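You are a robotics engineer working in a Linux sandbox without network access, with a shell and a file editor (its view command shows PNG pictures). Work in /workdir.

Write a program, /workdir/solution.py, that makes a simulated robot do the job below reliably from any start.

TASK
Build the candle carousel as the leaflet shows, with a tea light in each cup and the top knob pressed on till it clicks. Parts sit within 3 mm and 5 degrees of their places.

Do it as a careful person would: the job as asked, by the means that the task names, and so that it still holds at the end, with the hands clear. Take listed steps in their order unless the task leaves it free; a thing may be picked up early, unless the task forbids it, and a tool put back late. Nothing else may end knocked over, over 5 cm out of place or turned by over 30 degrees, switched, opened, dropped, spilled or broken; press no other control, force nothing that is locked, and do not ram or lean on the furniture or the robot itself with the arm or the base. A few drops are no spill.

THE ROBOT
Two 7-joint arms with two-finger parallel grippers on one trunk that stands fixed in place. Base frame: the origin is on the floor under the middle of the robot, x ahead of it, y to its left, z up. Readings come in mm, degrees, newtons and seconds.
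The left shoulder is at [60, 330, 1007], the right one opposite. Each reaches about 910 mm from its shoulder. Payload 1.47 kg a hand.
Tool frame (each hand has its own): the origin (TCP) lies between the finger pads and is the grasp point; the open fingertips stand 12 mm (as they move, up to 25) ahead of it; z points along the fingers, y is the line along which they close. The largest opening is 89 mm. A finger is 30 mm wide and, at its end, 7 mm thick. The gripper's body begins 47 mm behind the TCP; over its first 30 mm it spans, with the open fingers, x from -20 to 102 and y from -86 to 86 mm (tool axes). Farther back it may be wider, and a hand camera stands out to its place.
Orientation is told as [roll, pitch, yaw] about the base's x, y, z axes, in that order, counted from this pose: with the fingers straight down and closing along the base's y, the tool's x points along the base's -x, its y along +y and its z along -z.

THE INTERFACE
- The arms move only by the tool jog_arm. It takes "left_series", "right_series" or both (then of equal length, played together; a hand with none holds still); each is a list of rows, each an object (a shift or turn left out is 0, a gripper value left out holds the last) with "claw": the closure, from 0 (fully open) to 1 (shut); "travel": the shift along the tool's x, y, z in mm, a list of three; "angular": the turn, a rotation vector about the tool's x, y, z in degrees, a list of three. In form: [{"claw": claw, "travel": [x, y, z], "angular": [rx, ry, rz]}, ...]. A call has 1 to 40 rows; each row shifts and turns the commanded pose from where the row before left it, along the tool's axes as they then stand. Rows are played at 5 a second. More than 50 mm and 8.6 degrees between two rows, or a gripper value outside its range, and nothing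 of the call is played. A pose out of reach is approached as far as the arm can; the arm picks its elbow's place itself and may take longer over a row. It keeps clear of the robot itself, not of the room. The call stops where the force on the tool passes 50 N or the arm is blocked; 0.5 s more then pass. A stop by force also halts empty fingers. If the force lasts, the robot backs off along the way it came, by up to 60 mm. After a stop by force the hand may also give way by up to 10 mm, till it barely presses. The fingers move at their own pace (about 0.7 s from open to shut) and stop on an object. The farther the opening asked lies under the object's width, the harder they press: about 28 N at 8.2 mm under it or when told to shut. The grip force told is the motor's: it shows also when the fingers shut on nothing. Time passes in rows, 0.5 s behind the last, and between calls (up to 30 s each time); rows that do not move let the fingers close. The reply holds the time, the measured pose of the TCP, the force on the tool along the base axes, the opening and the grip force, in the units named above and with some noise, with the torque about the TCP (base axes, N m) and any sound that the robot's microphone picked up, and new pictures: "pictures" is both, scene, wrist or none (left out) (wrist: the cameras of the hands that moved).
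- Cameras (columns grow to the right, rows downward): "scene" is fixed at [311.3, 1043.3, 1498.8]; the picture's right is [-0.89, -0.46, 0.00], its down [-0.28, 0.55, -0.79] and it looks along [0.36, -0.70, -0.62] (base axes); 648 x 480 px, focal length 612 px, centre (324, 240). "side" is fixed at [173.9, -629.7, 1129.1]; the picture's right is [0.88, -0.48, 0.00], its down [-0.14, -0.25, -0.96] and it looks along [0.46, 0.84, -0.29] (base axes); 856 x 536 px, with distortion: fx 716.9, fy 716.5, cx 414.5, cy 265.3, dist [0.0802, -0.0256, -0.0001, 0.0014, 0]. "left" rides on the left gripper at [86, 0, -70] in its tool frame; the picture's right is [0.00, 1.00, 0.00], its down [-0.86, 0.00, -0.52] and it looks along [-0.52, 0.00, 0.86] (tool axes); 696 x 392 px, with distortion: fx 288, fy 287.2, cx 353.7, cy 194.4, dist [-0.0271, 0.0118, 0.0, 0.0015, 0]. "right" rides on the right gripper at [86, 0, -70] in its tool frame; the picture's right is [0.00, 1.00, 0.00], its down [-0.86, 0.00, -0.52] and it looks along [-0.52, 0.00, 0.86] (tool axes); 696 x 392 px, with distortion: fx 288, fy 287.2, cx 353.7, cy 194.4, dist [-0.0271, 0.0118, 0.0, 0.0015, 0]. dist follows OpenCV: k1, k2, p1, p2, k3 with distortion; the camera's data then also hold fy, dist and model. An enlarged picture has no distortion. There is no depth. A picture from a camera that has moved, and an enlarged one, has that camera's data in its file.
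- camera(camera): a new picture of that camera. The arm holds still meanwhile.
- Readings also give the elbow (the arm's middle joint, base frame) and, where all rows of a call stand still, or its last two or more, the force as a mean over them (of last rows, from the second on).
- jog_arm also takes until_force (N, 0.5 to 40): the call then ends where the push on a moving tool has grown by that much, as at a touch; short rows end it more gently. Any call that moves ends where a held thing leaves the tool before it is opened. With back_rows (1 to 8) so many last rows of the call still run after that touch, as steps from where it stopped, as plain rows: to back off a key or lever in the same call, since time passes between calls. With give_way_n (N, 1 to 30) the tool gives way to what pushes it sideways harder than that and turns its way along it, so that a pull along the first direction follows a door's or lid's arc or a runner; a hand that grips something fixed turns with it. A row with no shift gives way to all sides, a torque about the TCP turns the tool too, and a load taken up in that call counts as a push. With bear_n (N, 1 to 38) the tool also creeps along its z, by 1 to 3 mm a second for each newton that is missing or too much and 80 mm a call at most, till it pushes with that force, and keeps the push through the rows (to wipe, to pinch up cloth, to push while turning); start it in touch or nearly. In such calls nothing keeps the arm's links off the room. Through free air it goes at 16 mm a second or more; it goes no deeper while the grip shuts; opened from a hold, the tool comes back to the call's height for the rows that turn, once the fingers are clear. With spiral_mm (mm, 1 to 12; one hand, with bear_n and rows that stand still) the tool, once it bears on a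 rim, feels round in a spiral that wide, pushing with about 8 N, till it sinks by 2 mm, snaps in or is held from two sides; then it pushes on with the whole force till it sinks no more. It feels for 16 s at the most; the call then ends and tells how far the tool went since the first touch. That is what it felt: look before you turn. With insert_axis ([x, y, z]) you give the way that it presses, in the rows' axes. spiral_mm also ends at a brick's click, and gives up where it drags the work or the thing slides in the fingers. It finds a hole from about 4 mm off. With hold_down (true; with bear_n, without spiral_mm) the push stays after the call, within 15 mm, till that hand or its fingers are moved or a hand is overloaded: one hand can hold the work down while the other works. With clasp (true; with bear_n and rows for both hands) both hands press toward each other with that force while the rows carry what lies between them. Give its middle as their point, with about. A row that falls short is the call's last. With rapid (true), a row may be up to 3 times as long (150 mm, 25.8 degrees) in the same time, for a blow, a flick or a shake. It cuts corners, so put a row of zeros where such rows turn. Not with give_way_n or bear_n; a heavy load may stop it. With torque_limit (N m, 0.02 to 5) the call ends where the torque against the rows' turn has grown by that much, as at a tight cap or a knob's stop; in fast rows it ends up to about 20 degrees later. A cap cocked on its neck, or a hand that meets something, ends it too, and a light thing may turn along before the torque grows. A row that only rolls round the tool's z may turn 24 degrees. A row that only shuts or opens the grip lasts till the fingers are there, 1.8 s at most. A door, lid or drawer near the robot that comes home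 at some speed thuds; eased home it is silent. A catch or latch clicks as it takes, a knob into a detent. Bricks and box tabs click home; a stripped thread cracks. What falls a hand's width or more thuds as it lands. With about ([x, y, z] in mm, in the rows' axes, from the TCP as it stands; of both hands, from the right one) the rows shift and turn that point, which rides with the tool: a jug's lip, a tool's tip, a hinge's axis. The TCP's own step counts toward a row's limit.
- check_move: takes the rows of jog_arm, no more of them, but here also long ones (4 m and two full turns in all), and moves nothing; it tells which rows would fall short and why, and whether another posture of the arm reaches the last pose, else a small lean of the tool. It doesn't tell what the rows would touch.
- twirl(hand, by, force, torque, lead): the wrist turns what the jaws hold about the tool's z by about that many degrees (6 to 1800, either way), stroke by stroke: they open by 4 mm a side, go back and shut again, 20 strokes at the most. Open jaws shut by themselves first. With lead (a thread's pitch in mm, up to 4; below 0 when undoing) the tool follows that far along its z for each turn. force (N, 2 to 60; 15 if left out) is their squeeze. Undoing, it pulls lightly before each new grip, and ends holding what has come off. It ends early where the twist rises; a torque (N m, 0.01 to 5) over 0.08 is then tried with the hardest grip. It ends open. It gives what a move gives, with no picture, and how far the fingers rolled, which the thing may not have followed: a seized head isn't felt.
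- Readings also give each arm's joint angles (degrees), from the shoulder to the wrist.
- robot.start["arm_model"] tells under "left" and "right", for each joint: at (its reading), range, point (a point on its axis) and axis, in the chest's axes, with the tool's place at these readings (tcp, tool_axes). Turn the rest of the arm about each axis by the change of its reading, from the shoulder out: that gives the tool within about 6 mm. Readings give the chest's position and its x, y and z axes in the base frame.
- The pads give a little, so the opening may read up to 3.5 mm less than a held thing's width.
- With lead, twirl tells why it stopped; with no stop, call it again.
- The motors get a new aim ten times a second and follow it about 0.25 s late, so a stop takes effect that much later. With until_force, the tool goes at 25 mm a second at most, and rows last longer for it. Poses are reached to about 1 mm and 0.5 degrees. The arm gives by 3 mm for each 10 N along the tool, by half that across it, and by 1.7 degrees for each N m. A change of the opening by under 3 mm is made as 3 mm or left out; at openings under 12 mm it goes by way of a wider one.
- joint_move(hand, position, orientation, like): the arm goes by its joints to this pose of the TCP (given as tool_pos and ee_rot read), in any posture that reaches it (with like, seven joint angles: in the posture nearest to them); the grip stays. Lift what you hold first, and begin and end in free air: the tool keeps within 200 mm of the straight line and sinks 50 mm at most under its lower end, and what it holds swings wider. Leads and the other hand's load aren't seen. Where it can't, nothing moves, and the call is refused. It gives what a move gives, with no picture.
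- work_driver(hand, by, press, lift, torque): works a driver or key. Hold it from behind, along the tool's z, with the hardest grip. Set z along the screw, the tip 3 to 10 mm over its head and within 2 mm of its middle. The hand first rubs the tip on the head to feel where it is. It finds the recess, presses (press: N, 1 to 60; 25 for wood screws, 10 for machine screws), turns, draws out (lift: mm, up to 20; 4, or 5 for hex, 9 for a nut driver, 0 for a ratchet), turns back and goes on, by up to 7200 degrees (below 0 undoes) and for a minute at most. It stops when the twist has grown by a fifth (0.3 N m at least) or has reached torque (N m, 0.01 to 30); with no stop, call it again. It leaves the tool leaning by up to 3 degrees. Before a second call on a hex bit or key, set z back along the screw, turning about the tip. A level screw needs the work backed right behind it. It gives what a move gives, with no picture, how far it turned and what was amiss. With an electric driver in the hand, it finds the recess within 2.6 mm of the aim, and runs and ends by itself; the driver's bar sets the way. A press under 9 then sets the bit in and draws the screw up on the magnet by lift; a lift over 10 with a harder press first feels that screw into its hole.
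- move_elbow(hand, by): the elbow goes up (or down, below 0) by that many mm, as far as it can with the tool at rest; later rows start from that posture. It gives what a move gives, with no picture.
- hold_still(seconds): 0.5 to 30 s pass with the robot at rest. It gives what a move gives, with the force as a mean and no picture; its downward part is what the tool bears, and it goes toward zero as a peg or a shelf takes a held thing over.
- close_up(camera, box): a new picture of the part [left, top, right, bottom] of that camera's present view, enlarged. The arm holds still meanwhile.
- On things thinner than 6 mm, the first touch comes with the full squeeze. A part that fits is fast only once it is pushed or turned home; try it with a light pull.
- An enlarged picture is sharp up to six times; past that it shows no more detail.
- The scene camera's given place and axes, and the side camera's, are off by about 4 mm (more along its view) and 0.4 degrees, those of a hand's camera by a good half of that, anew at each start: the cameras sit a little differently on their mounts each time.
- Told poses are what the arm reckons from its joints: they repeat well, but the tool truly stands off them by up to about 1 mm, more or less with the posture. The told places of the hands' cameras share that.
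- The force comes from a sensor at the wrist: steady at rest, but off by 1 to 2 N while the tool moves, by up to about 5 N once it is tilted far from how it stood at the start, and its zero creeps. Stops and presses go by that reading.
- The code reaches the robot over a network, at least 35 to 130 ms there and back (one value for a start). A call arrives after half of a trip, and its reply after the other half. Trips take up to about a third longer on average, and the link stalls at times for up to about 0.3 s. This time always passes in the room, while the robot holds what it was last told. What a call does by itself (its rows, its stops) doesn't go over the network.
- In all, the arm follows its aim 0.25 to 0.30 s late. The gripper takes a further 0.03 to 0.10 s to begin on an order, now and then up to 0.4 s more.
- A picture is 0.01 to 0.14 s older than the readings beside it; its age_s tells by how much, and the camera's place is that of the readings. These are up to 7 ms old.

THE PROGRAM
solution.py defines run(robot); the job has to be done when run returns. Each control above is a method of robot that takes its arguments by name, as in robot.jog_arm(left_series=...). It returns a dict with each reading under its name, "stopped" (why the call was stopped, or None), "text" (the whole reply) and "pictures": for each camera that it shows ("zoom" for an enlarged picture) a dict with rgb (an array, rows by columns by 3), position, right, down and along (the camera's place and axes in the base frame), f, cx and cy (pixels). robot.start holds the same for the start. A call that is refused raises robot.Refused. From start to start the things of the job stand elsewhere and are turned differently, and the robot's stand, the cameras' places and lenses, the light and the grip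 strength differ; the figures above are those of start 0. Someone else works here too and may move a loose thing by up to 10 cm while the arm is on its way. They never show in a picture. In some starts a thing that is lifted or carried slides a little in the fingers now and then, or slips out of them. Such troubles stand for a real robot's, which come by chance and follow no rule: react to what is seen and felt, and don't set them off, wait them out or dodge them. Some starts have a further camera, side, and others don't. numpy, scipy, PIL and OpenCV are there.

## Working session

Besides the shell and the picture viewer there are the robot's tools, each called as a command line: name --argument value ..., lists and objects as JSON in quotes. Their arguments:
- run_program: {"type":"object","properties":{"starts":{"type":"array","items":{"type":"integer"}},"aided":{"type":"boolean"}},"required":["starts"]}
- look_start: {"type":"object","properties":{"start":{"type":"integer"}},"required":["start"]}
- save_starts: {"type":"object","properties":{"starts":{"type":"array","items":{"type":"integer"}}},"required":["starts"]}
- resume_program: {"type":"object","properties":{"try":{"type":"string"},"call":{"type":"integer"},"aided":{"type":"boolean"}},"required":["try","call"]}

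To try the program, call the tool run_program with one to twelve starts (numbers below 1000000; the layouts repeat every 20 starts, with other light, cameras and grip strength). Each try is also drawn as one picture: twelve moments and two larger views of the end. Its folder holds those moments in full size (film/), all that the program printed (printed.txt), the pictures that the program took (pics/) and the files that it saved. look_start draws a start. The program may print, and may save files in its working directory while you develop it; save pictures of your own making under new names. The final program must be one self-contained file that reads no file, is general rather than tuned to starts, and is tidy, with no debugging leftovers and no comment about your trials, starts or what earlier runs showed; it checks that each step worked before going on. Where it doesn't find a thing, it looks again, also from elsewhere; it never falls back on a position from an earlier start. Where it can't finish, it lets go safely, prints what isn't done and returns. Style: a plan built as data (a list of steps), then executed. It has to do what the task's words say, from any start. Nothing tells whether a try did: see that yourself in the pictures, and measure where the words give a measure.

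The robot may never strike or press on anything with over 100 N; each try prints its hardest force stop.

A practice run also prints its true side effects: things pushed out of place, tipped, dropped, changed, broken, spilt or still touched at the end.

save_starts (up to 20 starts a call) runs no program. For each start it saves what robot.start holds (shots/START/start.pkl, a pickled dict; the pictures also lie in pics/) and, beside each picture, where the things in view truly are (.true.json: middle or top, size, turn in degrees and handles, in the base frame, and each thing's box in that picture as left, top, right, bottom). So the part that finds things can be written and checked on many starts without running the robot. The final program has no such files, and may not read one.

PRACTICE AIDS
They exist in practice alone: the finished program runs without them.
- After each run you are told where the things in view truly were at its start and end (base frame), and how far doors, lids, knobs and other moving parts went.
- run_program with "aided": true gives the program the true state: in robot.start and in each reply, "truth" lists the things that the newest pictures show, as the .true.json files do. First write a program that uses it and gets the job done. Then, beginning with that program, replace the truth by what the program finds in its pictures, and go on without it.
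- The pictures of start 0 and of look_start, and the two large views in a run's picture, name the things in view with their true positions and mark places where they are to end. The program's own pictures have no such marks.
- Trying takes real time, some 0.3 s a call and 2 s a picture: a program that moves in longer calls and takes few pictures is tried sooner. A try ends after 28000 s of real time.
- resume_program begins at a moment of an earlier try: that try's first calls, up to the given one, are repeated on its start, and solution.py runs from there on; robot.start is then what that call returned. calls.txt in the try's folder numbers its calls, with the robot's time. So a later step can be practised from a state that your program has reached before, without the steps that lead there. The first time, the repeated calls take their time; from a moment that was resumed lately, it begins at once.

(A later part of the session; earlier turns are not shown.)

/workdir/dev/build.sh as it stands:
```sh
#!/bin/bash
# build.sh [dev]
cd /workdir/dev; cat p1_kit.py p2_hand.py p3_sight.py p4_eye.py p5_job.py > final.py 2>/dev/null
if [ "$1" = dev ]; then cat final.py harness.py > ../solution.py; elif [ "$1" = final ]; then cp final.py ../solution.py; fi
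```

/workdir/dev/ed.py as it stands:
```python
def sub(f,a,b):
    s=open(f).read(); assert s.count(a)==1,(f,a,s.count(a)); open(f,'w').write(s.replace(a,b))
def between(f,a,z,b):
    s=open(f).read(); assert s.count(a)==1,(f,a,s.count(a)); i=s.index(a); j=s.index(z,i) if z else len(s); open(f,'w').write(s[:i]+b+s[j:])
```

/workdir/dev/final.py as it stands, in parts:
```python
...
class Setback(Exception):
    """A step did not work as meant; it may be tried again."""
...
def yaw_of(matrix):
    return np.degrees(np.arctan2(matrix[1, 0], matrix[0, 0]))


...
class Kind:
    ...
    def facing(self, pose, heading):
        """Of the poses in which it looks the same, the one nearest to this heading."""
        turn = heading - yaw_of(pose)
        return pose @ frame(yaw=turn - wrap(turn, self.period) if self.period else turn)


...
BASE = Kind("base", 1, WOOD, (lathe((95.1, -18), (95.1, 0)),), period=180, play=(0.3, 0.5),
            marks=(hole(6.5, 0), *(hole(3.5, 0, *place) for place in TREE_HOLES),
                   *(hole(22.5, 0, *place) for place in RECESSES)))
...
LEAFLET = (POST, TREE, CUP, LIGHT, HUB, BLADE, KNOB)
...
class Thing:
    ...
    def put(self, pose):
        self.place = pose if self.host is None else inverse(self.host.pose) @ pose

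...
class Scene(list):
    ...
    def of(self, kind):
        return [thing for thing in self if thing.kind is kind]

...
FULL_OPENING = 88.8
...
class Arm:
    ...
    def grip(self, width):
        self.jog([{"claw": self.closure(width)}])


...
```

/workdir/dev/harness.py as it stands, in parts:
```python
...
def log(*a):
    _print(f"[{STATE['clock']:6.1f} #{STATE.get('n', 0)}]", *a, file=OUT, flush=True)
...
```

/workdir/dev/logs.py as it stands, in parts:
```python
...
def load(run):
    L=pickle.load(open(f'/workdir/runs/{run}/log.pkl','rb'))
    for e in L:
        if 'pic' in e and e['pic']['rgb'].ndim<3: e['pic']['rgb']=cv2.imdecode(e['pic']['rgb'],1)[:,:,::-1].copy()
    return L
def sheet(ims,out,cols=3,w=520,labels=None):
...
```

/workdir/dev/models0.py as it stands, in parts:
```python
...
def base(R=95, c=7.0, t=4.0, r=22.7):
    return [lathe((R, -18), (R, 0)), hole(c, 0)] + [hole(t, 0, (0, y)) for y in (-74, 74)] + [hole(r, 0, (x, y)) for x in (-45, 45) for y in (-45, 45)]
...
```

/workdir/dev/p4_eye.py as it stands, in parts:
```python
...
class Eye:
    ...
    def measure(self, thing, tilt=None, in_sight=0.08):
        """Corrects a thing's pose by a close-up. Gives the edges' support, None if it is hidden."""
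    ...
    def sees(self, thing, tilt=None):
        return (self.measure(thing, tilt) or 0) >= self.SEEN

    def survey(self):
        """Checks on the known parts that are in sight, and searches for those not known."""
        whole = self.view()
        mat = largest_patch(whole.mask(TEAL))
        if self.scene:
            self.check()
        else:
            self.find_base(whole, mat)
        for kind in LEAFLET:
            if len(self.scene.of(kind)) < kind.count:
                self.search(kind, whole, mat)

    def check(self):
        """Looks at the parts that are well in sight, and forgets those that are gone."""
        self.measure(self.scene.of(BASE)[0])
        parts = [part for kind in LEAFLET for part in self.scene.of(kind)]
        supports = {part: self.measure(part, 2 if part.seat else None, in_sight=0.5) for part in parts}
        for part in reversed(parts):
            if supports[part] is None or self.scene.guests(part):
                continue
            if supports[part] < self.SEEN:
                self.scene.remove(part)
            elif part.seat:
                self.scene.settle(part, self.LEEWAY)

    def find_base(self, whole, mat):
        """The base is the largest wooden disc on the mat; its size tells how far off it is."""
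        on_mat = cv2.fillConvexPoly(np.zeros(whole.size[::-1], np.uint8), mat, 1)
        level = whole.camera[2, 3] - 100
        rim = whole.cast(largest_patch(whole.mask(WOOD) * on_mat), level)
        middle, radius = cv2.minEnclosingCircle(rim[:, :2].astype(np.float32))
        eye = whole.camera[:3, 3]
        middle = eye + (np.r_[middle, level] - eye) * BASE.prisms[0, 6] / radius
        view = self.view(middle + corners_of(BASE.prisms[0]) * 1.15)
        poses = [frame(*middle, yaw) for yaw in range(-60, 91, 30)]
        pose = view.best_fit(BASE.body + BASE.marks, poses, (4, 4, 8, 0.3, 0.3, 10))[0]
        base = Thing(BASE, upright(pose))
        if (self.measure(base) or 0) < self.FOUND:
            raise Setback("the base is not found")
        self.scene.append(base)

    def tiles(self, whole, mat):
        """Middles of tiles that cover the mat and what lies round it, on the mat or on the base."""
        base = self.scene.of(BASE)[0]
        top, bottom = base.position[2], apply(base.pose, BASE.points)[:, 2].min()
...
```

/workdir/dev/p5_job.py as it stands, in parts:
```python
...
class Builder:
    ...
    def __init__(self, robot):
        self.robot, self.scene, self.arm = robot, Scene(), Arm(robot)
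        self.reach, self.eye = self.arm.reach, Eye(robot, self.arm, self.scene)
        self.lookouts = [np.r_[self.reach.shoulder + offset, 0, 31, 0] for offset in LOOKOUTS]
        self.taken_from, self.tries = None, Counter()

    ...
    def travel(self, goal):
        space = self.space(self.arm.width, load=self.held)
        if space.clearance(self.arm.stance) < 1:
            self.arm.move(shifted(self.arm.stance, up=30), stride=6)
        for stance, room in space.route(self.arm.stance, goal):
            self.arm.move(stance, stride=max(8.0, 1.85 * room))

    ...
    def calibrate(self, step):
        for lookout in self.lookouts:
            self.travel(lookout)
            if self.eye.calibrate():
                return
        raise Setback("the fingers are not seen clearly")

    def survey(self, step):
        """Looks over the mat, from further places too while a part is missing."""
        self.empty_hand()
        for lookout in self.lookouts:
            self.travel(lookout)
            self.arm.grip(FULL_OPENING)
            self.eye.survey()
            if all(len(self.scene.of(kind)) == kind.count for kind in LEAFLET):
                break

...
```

run_program --starts '[40,41,42,43,44,45]'

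```text
start 40: the program ran to its end; ended at 528 s after 349 calls; force stops 0; side effects: none; picture: runs/020_start40/film.png
truly, at the start (base frame, mm): carousel post middle [795.0, 95.0, 823.0], turned -90.0 degrees; wooden tree middle [795.0, 17.0, 760.0], turned -90.0 degrees; wooden tree middle [795.0, -47.0, 760.0], turned -90.0 degrees; candle cup middle [705.0, 100.0, 732.0], turned -90.0 degrees; tea light middle [615.0, 100.0, 734.0], turned -90.0 degrees; candle cup middle [705.0, 25.0, 732.0], turned -90.0 degrees; tea light middle [615.0, 25.0, 734.0], turned -90.0 degrees; candle cup middle [705.0, -50.0, 732.0], turned -90.0 degrees; tea light middle [615.0, -50.0, 734.0], turned -90.0 degrees; candle cup middle [705.0, -125.0, 732.0], turned -90.0 degrees; tea light middle [615.0, -125.0, 734.0], turned -90.0 degrees; fan hub middle [695.0, 605.0, 745.0], turned -90.0 degrees; fan blade middle [618.0, 395.0, 742.0], turned 0.0 degrees; fan blade middle [618.0, 463.0, 742.0], turned 0.0 degrees; fan blade middle [618.0, 531.0, 742.0], turned 0.0 degrees; fan blade middle [748.0, 395.0, 742.0], turned 0.0 degrees
truly, at the end (base frame, mm): carousel post middle [715.0, 234.0, 827.0], turned -82.0 degrees; wooden tree middle [713.0, 160.0, 766.0], turned -59.0 degrees; wooden tree middle [736.0, 89.0, 737.0], turned 152.0 degrees; candle cup middle [760.0, 187.0, 745.0], turned 22.0 degrees; tea light middle [756.0, 125.0, 734.0], turned -137.0 degrees; candle cup middle [696.0, 24.0, 732.0], turned -99.0 degrees; tea light middle [664.0, 81.0, 734.0], turned -36.0 degrees; candle cup middle [674.0, 133.0, 742.0], turned -51.0 degrees; tea light middle [628.0, 1.0, 734.0], turned -54.0 degrees; candle cup middle [692.0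, -141.0, 732.0], turned -90.0 degrees; tea light middle [668.0, 3.0, 741.0], turned -44.0 degrees; fan hub middle [689.0, 589.0, 745.0], turned -90.0 degrees; fan blade middle [609.0, 380.0, 742.0], turned 0.0 degrees; fan blade middle [610.0, 448.0, 742.0], turned 0.0 degrees; fan blade middle [611.0, 516.0, 742.0], turned 0.0 degrees; fan blade middle [739.0, 379.0, 742.0], turned 0.0 degrees

start 41: the program ran to its end; ended at 523 s after 356 calls; force stops 0; side effects: none; picture: runs/020_start41/film.png
truly, at the start (base frame, mm): carousel post middle [795.0, 95.0, 823.0], turned -90.0 degrees; wooden tree middle [795.0, 17.0, 760.0], turned -90.0 degrees; wooden tree middle [795.0, -47.0, 760.0], turned -90.0 degrees; candle cup middle [705.0, 100.0, 732.0], turned -90.0 degrees; tea light middle [615.0, 100.0, 734.0], turned -90.0 degrees; candle cup middle [705.0, 25.0, 732.0], turned -90.0 degrees; tea light middle [615.0, 25.0, 734.0], turned -90.0 degrees; candle cup middle [705.0, -50.0, 732.0], turned -90.0 degrees; tea light middle [615.0, -50.0, 734.0], turned -90.0 degrees; candle cup middle [705.0, -125.0, 732.0], turned -90.0 degrees; tea light middle [615.0, -125.0, 734.0], turned -90.0 degrees; fan hub middle [695.0, 605.0, 745.0], turned -90.0 degrees; fan blade middle [618.0, 395.0, 742.0], turned 0.0 degrees; fan blade middle [618.0, 463.0, 742.0], turned 0.0 degrees; fan blade middle [618.0, 531.0, 742.0], turned 0.0 degrees; fan blade middle [748.0, 395.0, 742.0], turned 0.0 degrees
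truly, at the end (base frame, mm): carousel post middle [713.0, 233.0, 827.0], turned -81.0 degrees; wooden tree middle [588.0, 192.0, 737.0], turned 83.0 degrees; wooden tree middle [710.0, 159.0, 766.0], turned -34.0 degrees; candle cup middle [757.0, 187.0, 745.0], turned 29.0 degrees; tea light middle [768.0, 214.0, 757.0], turned -66.0 degrees; candle cup middle [691.0, 8.0, 732.0], turned -93.0 degrees; tea light middle [617.0, 29.0, 734.0], turned -82.0 degrees; candle cup middle [623.0, 170.0, 742.0], turned 137.0 degrees; tea light middle [747.0, 114.0, 734.0], turned -87.0 degrees; candle cup middle [690.0, -141.0, 732.0], turned -91.0 degrees; tea light middle [664.0, 15.0, 743.0], turned -42.0 degrees; fan hub middle [687.0, 589.0, 745.0], turned -90.0 degrees; fan blade middle [608.0, 380.0, 742.0], turned -1.0 degrees; fan blade middle [609.0, 448.0, 742.0], turned -1.0 degrees; fan blade middle [609.0, 516.0, 742.0], turned -1.0 degrees; fan blade middle [738.0, 379.0, 742.0], turned -1.0 degrees

start 42: the program ran to its end; ended at 652 s after 448 calls; force stops 0; side effects: none; picture: runs/020_start42/film.png
truly, at the start (base frame, mm): carousel post middle [795.0, 95.0, 823.0], turned -90.0 degrees; wooden tree middle [795.0, 17.0, 760.0], turned -90.0 degrees; wooden tree middle [795.0, -47.0, 760.0], turned -90.0 degrees; candle cup middle [705.0, 100.0, 732.0], turned -90.0 degrees; tea light middle [615.0, 100.0, 734.0], turned -90.0 degrees; candle cup middle [705.0, 25.0, 732.0], turned -90.0 degrees; tea light middle [615.0, 25.0, 734.0], turned -90.0 degrees; candle cup middle [705.0, -50.0, 732.0], turned -90.0 degrees; tea light middle [615.0, -50.0, 734.0], turned -90.0 degrees; candle cup middle [705.0, -125.0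, 732.0], turned -90.0 degrees; tea light middle [615.0, -125.0, 734.0], turned -90.0 degrees; fan hub middle [695.0, 605.0, 745.0], turned -90.0 degrees; fan blade middle [618.0, 395.0, 742.0], turned 0.0 degrees; fan blade middle [618.0, 463.0, 742.0], turned 0.0 degrees; fan blade middle [618.0, 531.0, 742.0], turned 0.0 degrees; fan blade middle [748.0, 395.0, 742.0], turned 0.0 degrees
truly, at the end (base frame, mm): carousel post middle [725.0, 250.0, 827.0], turned -79.0 degrees; wooden tree middle [743.0, 85.0, 737.0], turned -176.0 degrees; wooden tree middle [745.0, 28.0, 737.0], turned -81.0 degrees; candle cup middle [771.0, 204.0, 745.0], turned 26.0 degrees; tea light middle [730.0, 172.0, 752.0], turned -21.0 degrees; candle cup middle [770.0, 295.0, 745.0], turned -172.0 degrees; tea light middle [615.0, 25.0, 734.0], turned -77.0 degrees; candle cup middle [679.0, 205.0, 745.0], turned -50.0 degrees; tea light middle [621.0, -32.0, 734.0], turned -84.0 degrees; candle cup middle [675.0, 28.0, 732.0], turned -75.0 degrees; tea light middle [707.0, 75.0, 734.0], turned -32.0 degrees; fan hub middle [725.0, 250.0, 906.0], turned -150.0 degrees; fan blade middle [580.0, 309.0, 735.0], turned -64.0 degrees; fan blade middle [605.0, 369.0, 739.0], turned 99.0 degrees; fan blade middle [623.0, 521.0, 733.0], turned 14.0 degrees; fan blade middle [731.0, 403.0, 739.0], turned 49.0 degrees

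start 43: the program ran to its end; ended at 656 s after 458 calls; force stops 0; side effects: none; picture: runs/020_start43/film.png
truly, at the start (base frame, mm): carousel post middle [795.0, 95.0, 823.0], turned -90.0 degrees; wooden tree middle [795.0, 17.0, 760.0], turned -90.0 degrees; wooden tree middle [795.0, -47.0, 760.0], turned -90.0 degrees; candle cup middle [705.0, 100.0, 732.0], turned -90.0 degrees; tea light middle [615.0, 100.0, 734.0], turned -90.0 degrees; candle cup middle [705.0, 25.0, 732.0], turned -90.0 degrees; tea light middle [615.0, 25.0, 734.0], turned -90.0 degrees; candle cup middle [705.0, -50.0, 732.0], turned -90.0 degrees; tea light middle [615.0, -50.0, 734.0], turned -90.0 degrees; candle cup middle [705.0, -125.0, 732.0], turned -90.0 degrees; tea light middle [615.0, -125.0, 734.0], turned -90.0 degrees; fan hub middle [695.0, 605.0, 745.0], turned -90.0 degrees; fan blade middle [618.0, 395.0, 742.0], turned 0.0 degrees; fan blade middle [618.0, 463.0, 742.0], turned 0.0 degrees; fan blade middle [618.0, 531.0, 742.0], turned 0.0 degrees; fan blade middle [748.0, 395.0, 742.0], turned 0.0 degrees
truly, at the end (base frame, mm): carousel post middle [725.0, 251.0, 827.0], turned -81.0 degrees; wooden tree middle [722.0, 224.0, 755.0], turned 100.0 degrees; wooden tree middle [795.0, -47.0, 760.0], turned -79.0 degrees; candle cup middle [704.0, 108.0, 732.0], turned -73.0 degrees; tea light middle [634.0, 113.0, 734.0], turned -77.0 degrees; candle cup middle [771.0, 205.0, 745.0], turned 32.0 degrees; tea light middle [663.0, 102.0, 745.0], turned -91.0 degrees; candle cup middle [652.0, 157.0, 737.0], turned -76.0 degrees; tea light middle [673.0, 48.0, 734.0], turned -51.0 degrees; candle cup middle [705.0, -125.0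, 732.0], turned -90.0 degrees; tea light middle [665.0, -18.0, 734.0], turned -61.0 degrees; fan hub middle [725.0, 251.0, 906.0], turned 150.0 degrees; fan blade middle [631.0, 358.0, 735.0], turned -14.0 degrees; fan blade middle [785.0, 380.0, 735.0], turned -16.0 degrees; fan blade middle [617.0, 571.0, 735.0], turned 6.0 degrees; fan blade middle [696.0, 410.0, 737.0], turned 49.0 degrees

start 44: the program ran to its end; ended at 643 s after 437 calls; force stops 0; side effects: none; picture: runs/020_start44/film.png
truly, at the start (base frame, mm): carousel post middle [795.0, 95.0, 823.0], turned -90.0 degrees; wooden tree middle [795.0, 17.0, 760.0], turned -90.0 degrees; wooden tree middle [795.0, -47.0, 760.0], turned -90.0 degrees; candle cup middle [705.0, 100.0, 732.0], turned -90.0 degrees; tea light middle [615.0, 100.0, 734.0], turned -90.0 degrees; candle cup middle [705.0, 25.0, 732.0], turned -90.0 degrees; tea light middle [615.0, 25.0, 734.0], turned -90.0 degrees; candle cup middle [705.0, -50.0, 732.0], turned -90.0 degrees; tea light middle [615.0, -50.0, 734.0], turned -90.0 degrees; candle cup middle [705.0, -125.0, 732.0], turned -90.0 degrees; tea light middle [615.0, -125.0, 734.0], turned -90.0 degrees; fan hub middle [695.0, 605.0, 745.0], turned -90.0 degrees; fan blade middle [618.0, 395.0, 742.0], turned 0.0 degrees; fan blade middle [618.0, 463.0, 742.0], turned 0.0 degrees; fan blade middle [618.0, 531.0, 742.0], turned 0.0 degrees; fan blade middle [748.0, 395.0, 742.0], turned 0.0 degrees
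truly, at the end (base frame, mm): carousel post middle [725.0, 250.0, 827.0], turned -79.0 degrees; wooden tree middle [728.0, 92.0, 737.0], turned -163.0 degrees; wooden tree middle [723.0, 213.0, 755.0], turned 34.0 degrees; candle cup middle [771.0, 205.0, 745.0], turned -21.0 degrees; tea light middle [700.0, 376.0, 745.0], turned 1.0 degrees; candle cup middle [770.0, 295.0, 745.0], turned -172.0 degrees; tea light middle [654.0, 70.0, 734.0], turned -55.0 degrees; candle cup middle [680.0, 204.0, 745.0], turned -55.0 degrees; tea light middle [645.0, 147.0, 747.0], turned -64.0 degrees; candle cup middle [648.0, 148.0, 732.0], turned -63.0 degrees; tea light middle [618.0, -115.0, 734.0], turned -93.0 degrees; fan hub middle [725.0, 250.0, 906.0], turned -150.0 degrees; fan blade middle [618.0, 349.0, 738.0], turned -50.0 degrees; fan blade middle [621.0, 501.0, 735.0], turned -4.0 degrees; fan blade middle [625.0, 539.0, 743.0], turned 1.0 degrees; fan blade middle [748.0, 395.0, 742.0], turned 0.0 degrees

start 45: the program ran to its end; ended at 654 s after 435 calls; force stops 0; side effects: none; picture: runs/020_start45/film.png
truly, at the start (base frame, mm): carousel post middle [795.0, 95.0, 823.0], turned -90.0 degrees; wooden tree middle [795.0, 17.0, 760.0], turned -90.0 degrees; wooden tree middle [795.0, -47.0, 760.0], turned -90.0 degrees; candle cup middle [705.0, 100.0, 732.0], turned -90.0 degrees; tea light middle [615.0, 100.0, 734.0], turned -90.0 degrees; candle cup middle [705.0, 25.0, 732.0], turned -90.0 degrees; tea light middle [615.0, 25.0, 734.0], turned -90.0 degrees; candle cup middle [705.0, -50.0, 732.0], turned -90.0 degrees; tea light middle [615.0, -50.0, 734.0], turned -90.0 degrees; candle cup middle [705.0,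 -125.0, 732.0], turned -90.0 degrees; tea light middle [615.0, -125.0, 734.0], turned -90.0 degrees; fan hub middle [695.0, 605.0, 745.0], turned -90.0 degrees; fan blade middle [618.0, 395.0, 742.0], turned 0.0 degrees; fan blade middle [618.0, 463.0, 742.0], turned 0.0 degrees; fan blade middle [618.0, 531.0, 742.0], turned 0.0 degrees; fan blade middle [748.0, 395.0, 742.0], turned 0.0 degrees
truly, at the end (base frame, mm): carousel post middle [725.0, 250.0, 827.0], turned -79.0 degrees; wooden tree middle [795.0, 17.0, 760.0], turned -89.0 degrees; wooden tree middle [734.0, 20.0, 737.0], turned -39.0 degrees; candle cup middle [770.0, 205.0, 745.0], turned 27.0 degrees; tea light middle [620.0, 103.0, 734.0], turned -87.0 degrees; candle cup middle [770.0, 295.0, 745.0], turned -172.0 degrees; tea light middle [639.0, 59.0, 734.0], turned -98.0 degrees; candle cup middle [674.0, 81.0, 732.0], turned -79.0 degrees; tea light middle [615.0, -50.0, 734.0], turned -93.0 degrees; candle cup middle [696.0, -7.0, 732.0], turned -71.0 degrees; tea light middle [628.0, 172.0, 734.0], turned -79.0 degrees; fan hub middle [725.0, 250.0, 906.0], turned 150.0 degrees; fan blade middle [637.0, 382.0, 733.0], turned 21.0 degrees; fan blade middle [636.0, 388.0, 735.0], turned -60.0 degrees; fan blade middle [665.0, 353.0, 737.0], turned -149.0 degrees; fan blade middle [751.0, 435.0, 735.0], turned -6.0 degrees
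```

```bash
cd /workdir/dev && ./build.sh final; grep -h "EXC" ../runs/020_*/out.txt | cut -c1-140 | head -12; python -c "
from off import *
ims=[]
for s in range(40,46):
    L=pickle.load(open(f'/workdir/runs/020_start{s}/log.pkl','rb')); w=[e for e in L if e['tag']==('whole',)]
    ims.append(pic(w[-1])['rgb'][30:290,40:696])
sheet(ims,'/tmp/a.png',cols=2,w=1000,labels=range(40,46))
"
```

```text
[ 234.9 #160] EXC cup Setback('the base is not seen')
[ 495.7 #329] EXC hub Setback('the post is not seen')
[ 518.7 #338] EXC blade ValueError('high <= 0')
[ 519.6 #339] EXC blade ValueError('high <= 0')
[ 520.5 #340] EXC blade ValueError('high <= 0')
[ 521.5 #341] EXC blade ValueError('high <= 0')
[ 522.5 #342] EXC blade ValueError('high <= 0')
[ 523.4 #343] EXC blade ValueError('high <= 0')
[ 524.4 #344] EXC knob ValueError('high <= 0')
[ 230.9 #163] EXC cup Setback('the base is not seen')
[ 491.8 #336] EXC hub Setback('the post is not seen')
[ 514.1 #345] EXC blade ValueError('high <= 0')
```

View /tmp/a.png

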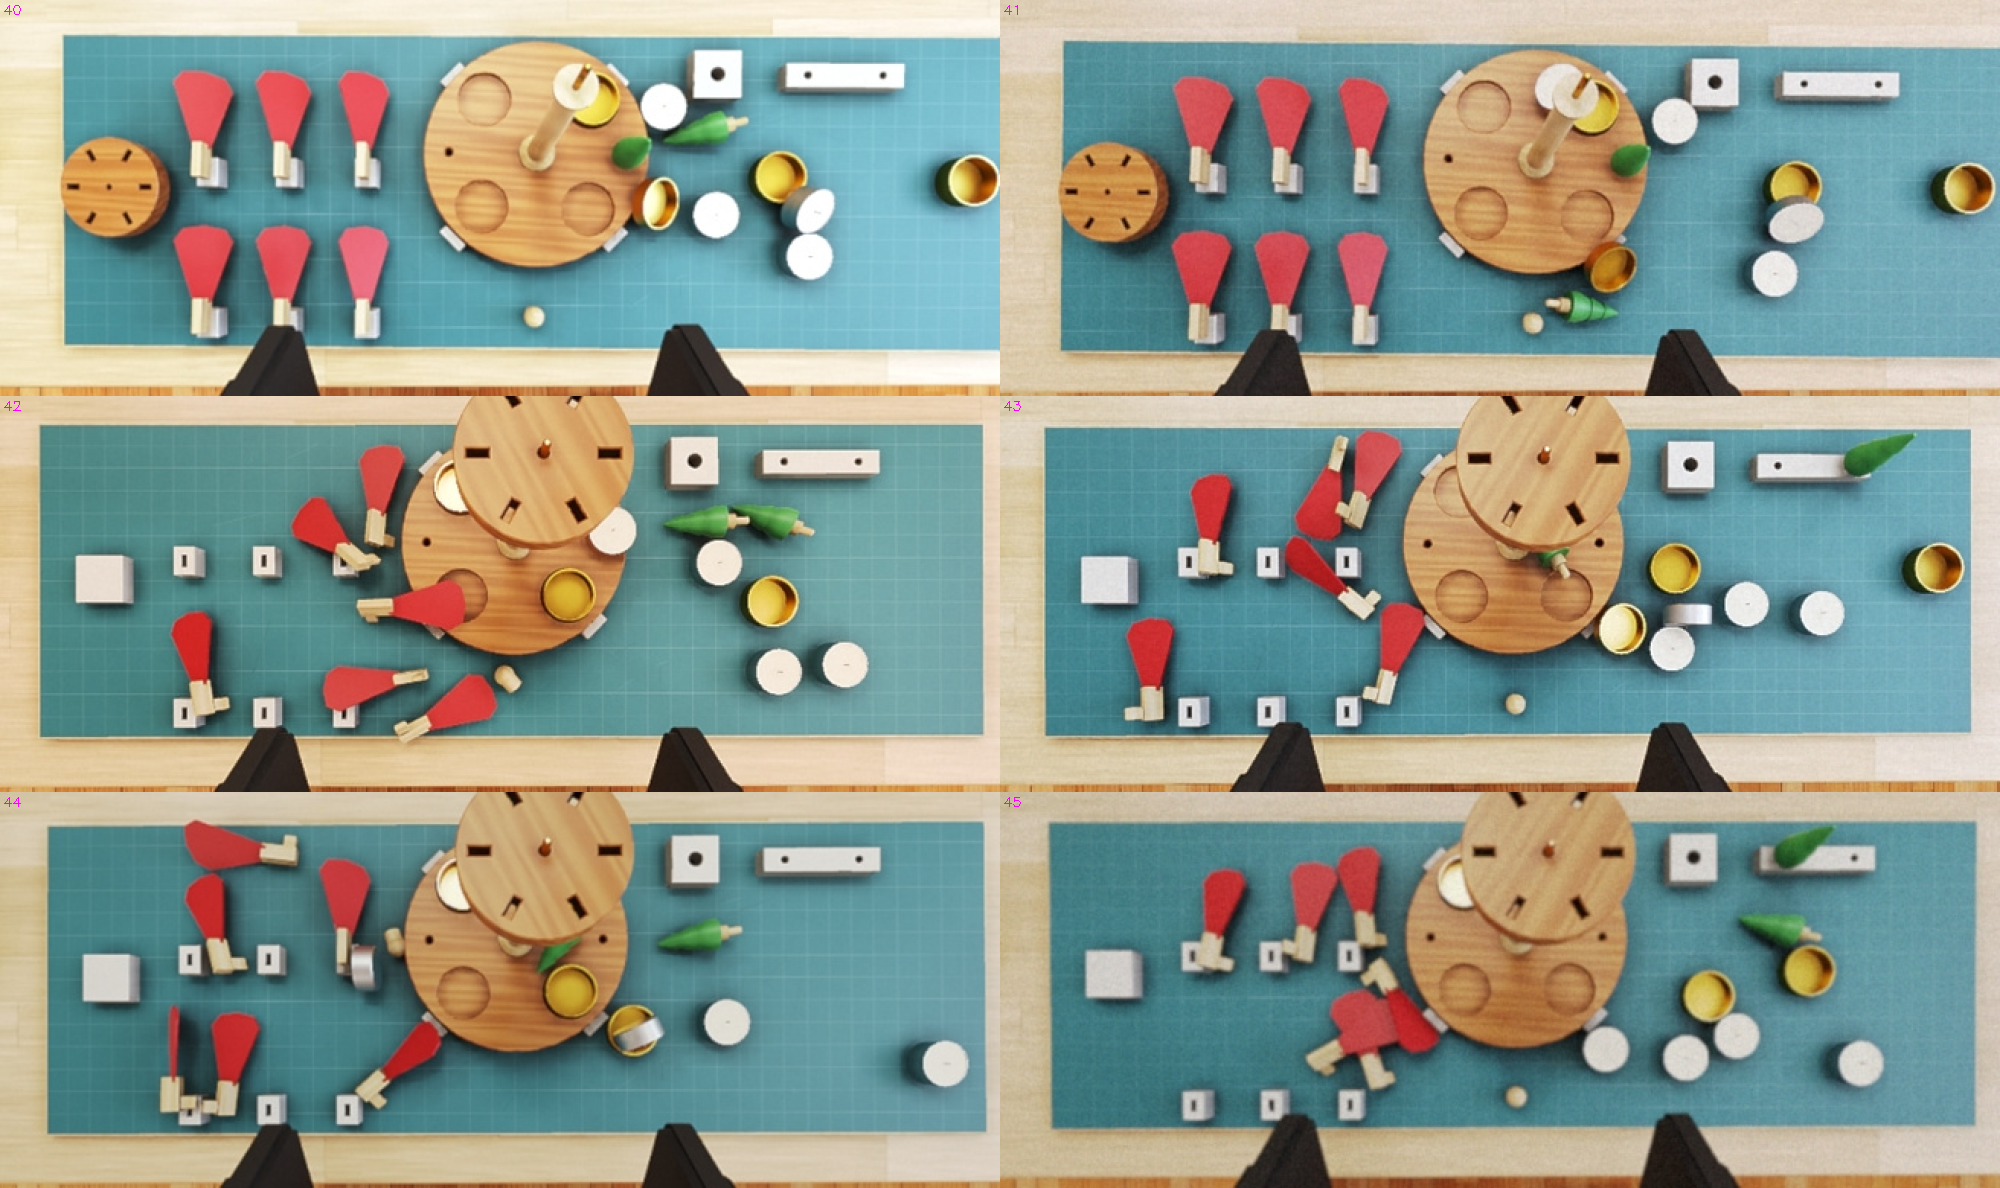

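```bash
cd /workdir/dev && python - <<'E'
from ed import *
between('p4_eye.py','        if self.scene:\n            self.check()','        for kind in LEAFLET:','''        if not any(self.sees(base) for base in self.scene.of(BASE)):
            self.find_base(whole, mat)
        self.check()
''')
sub('p4_eye.py','''        self.measure(self.scene.of(BASE)[0])
''','')
sub('p4_eye.py','''            raise Setback("the base is not found")
        self.scene.append(base)
''','''            raise Setback("the base is not found")
        for known in self.scene.of(BASE):
            known.put(BASE.facing(base.pose, yaw_of(known.pose)))
        if not self.scene:
            self.scene.append(base)
''')
sub('p5_job.py','''        for lookout in self.lookouts:
            self.travel(lookout)
            self.arm.grip(FULL_OPENING)
            self.eye.survey()
''','''        for _ in self.lookouts:
            self.travel(next(self.tour))
            self.arm.grip(FULL_OPENING)
            self.eye.survey()
''')
sub('p5_job.py','''        self.taken_from, self.tries = None, Counter()''','''        self.tour = itertools.cycle(self.lookouts)
        self.taken_from, self.tries = None, Counter()''')
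sub('p5_job.py','"""Looks over the mat, from further places too while a part is missing."""','"""Looks over the mat, each time from another place, till no part is missing."""')
E
./build.sh dev; python -c "import final"; sed -n '/def survey/,/def find_base/p' p4_eye.py
```

```text
    def survey(self):
        """Checks on the known parts that are in sight, and searches for those not known."""
        whole = self.view()
        mat = largest_patch(whole.mask(TEAL))
        if not any(self.sees(base) for base in self.scene.of(BASE)):
            self.find_base(whole, mat)
        self.check()
        for kind in LEAFLET:
            if len(self.scene.of(kind)) < kind.count:
                self.search(kind, whole, mat)

    def check(self):
        """Looks at the parts that are well in sight, and forgets those that are gone."""
        parts = [part for kind in LEAFLET for part in self.scene.of(kind)]
        supports = {part: self.measure(part, 2 if part.seat else None, in_sight=0.5) for part in parts}
        for part in reversed(parts):
            if supports[part] is None or self.scene.guests(part):
                continue
            if supports[part] < self.SEEN:
                self.scene.remove(part)
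            elif part.seat:
                self.scene.settle(part, self.LEEWAY)

    def find_base(self, whole, mat):
```

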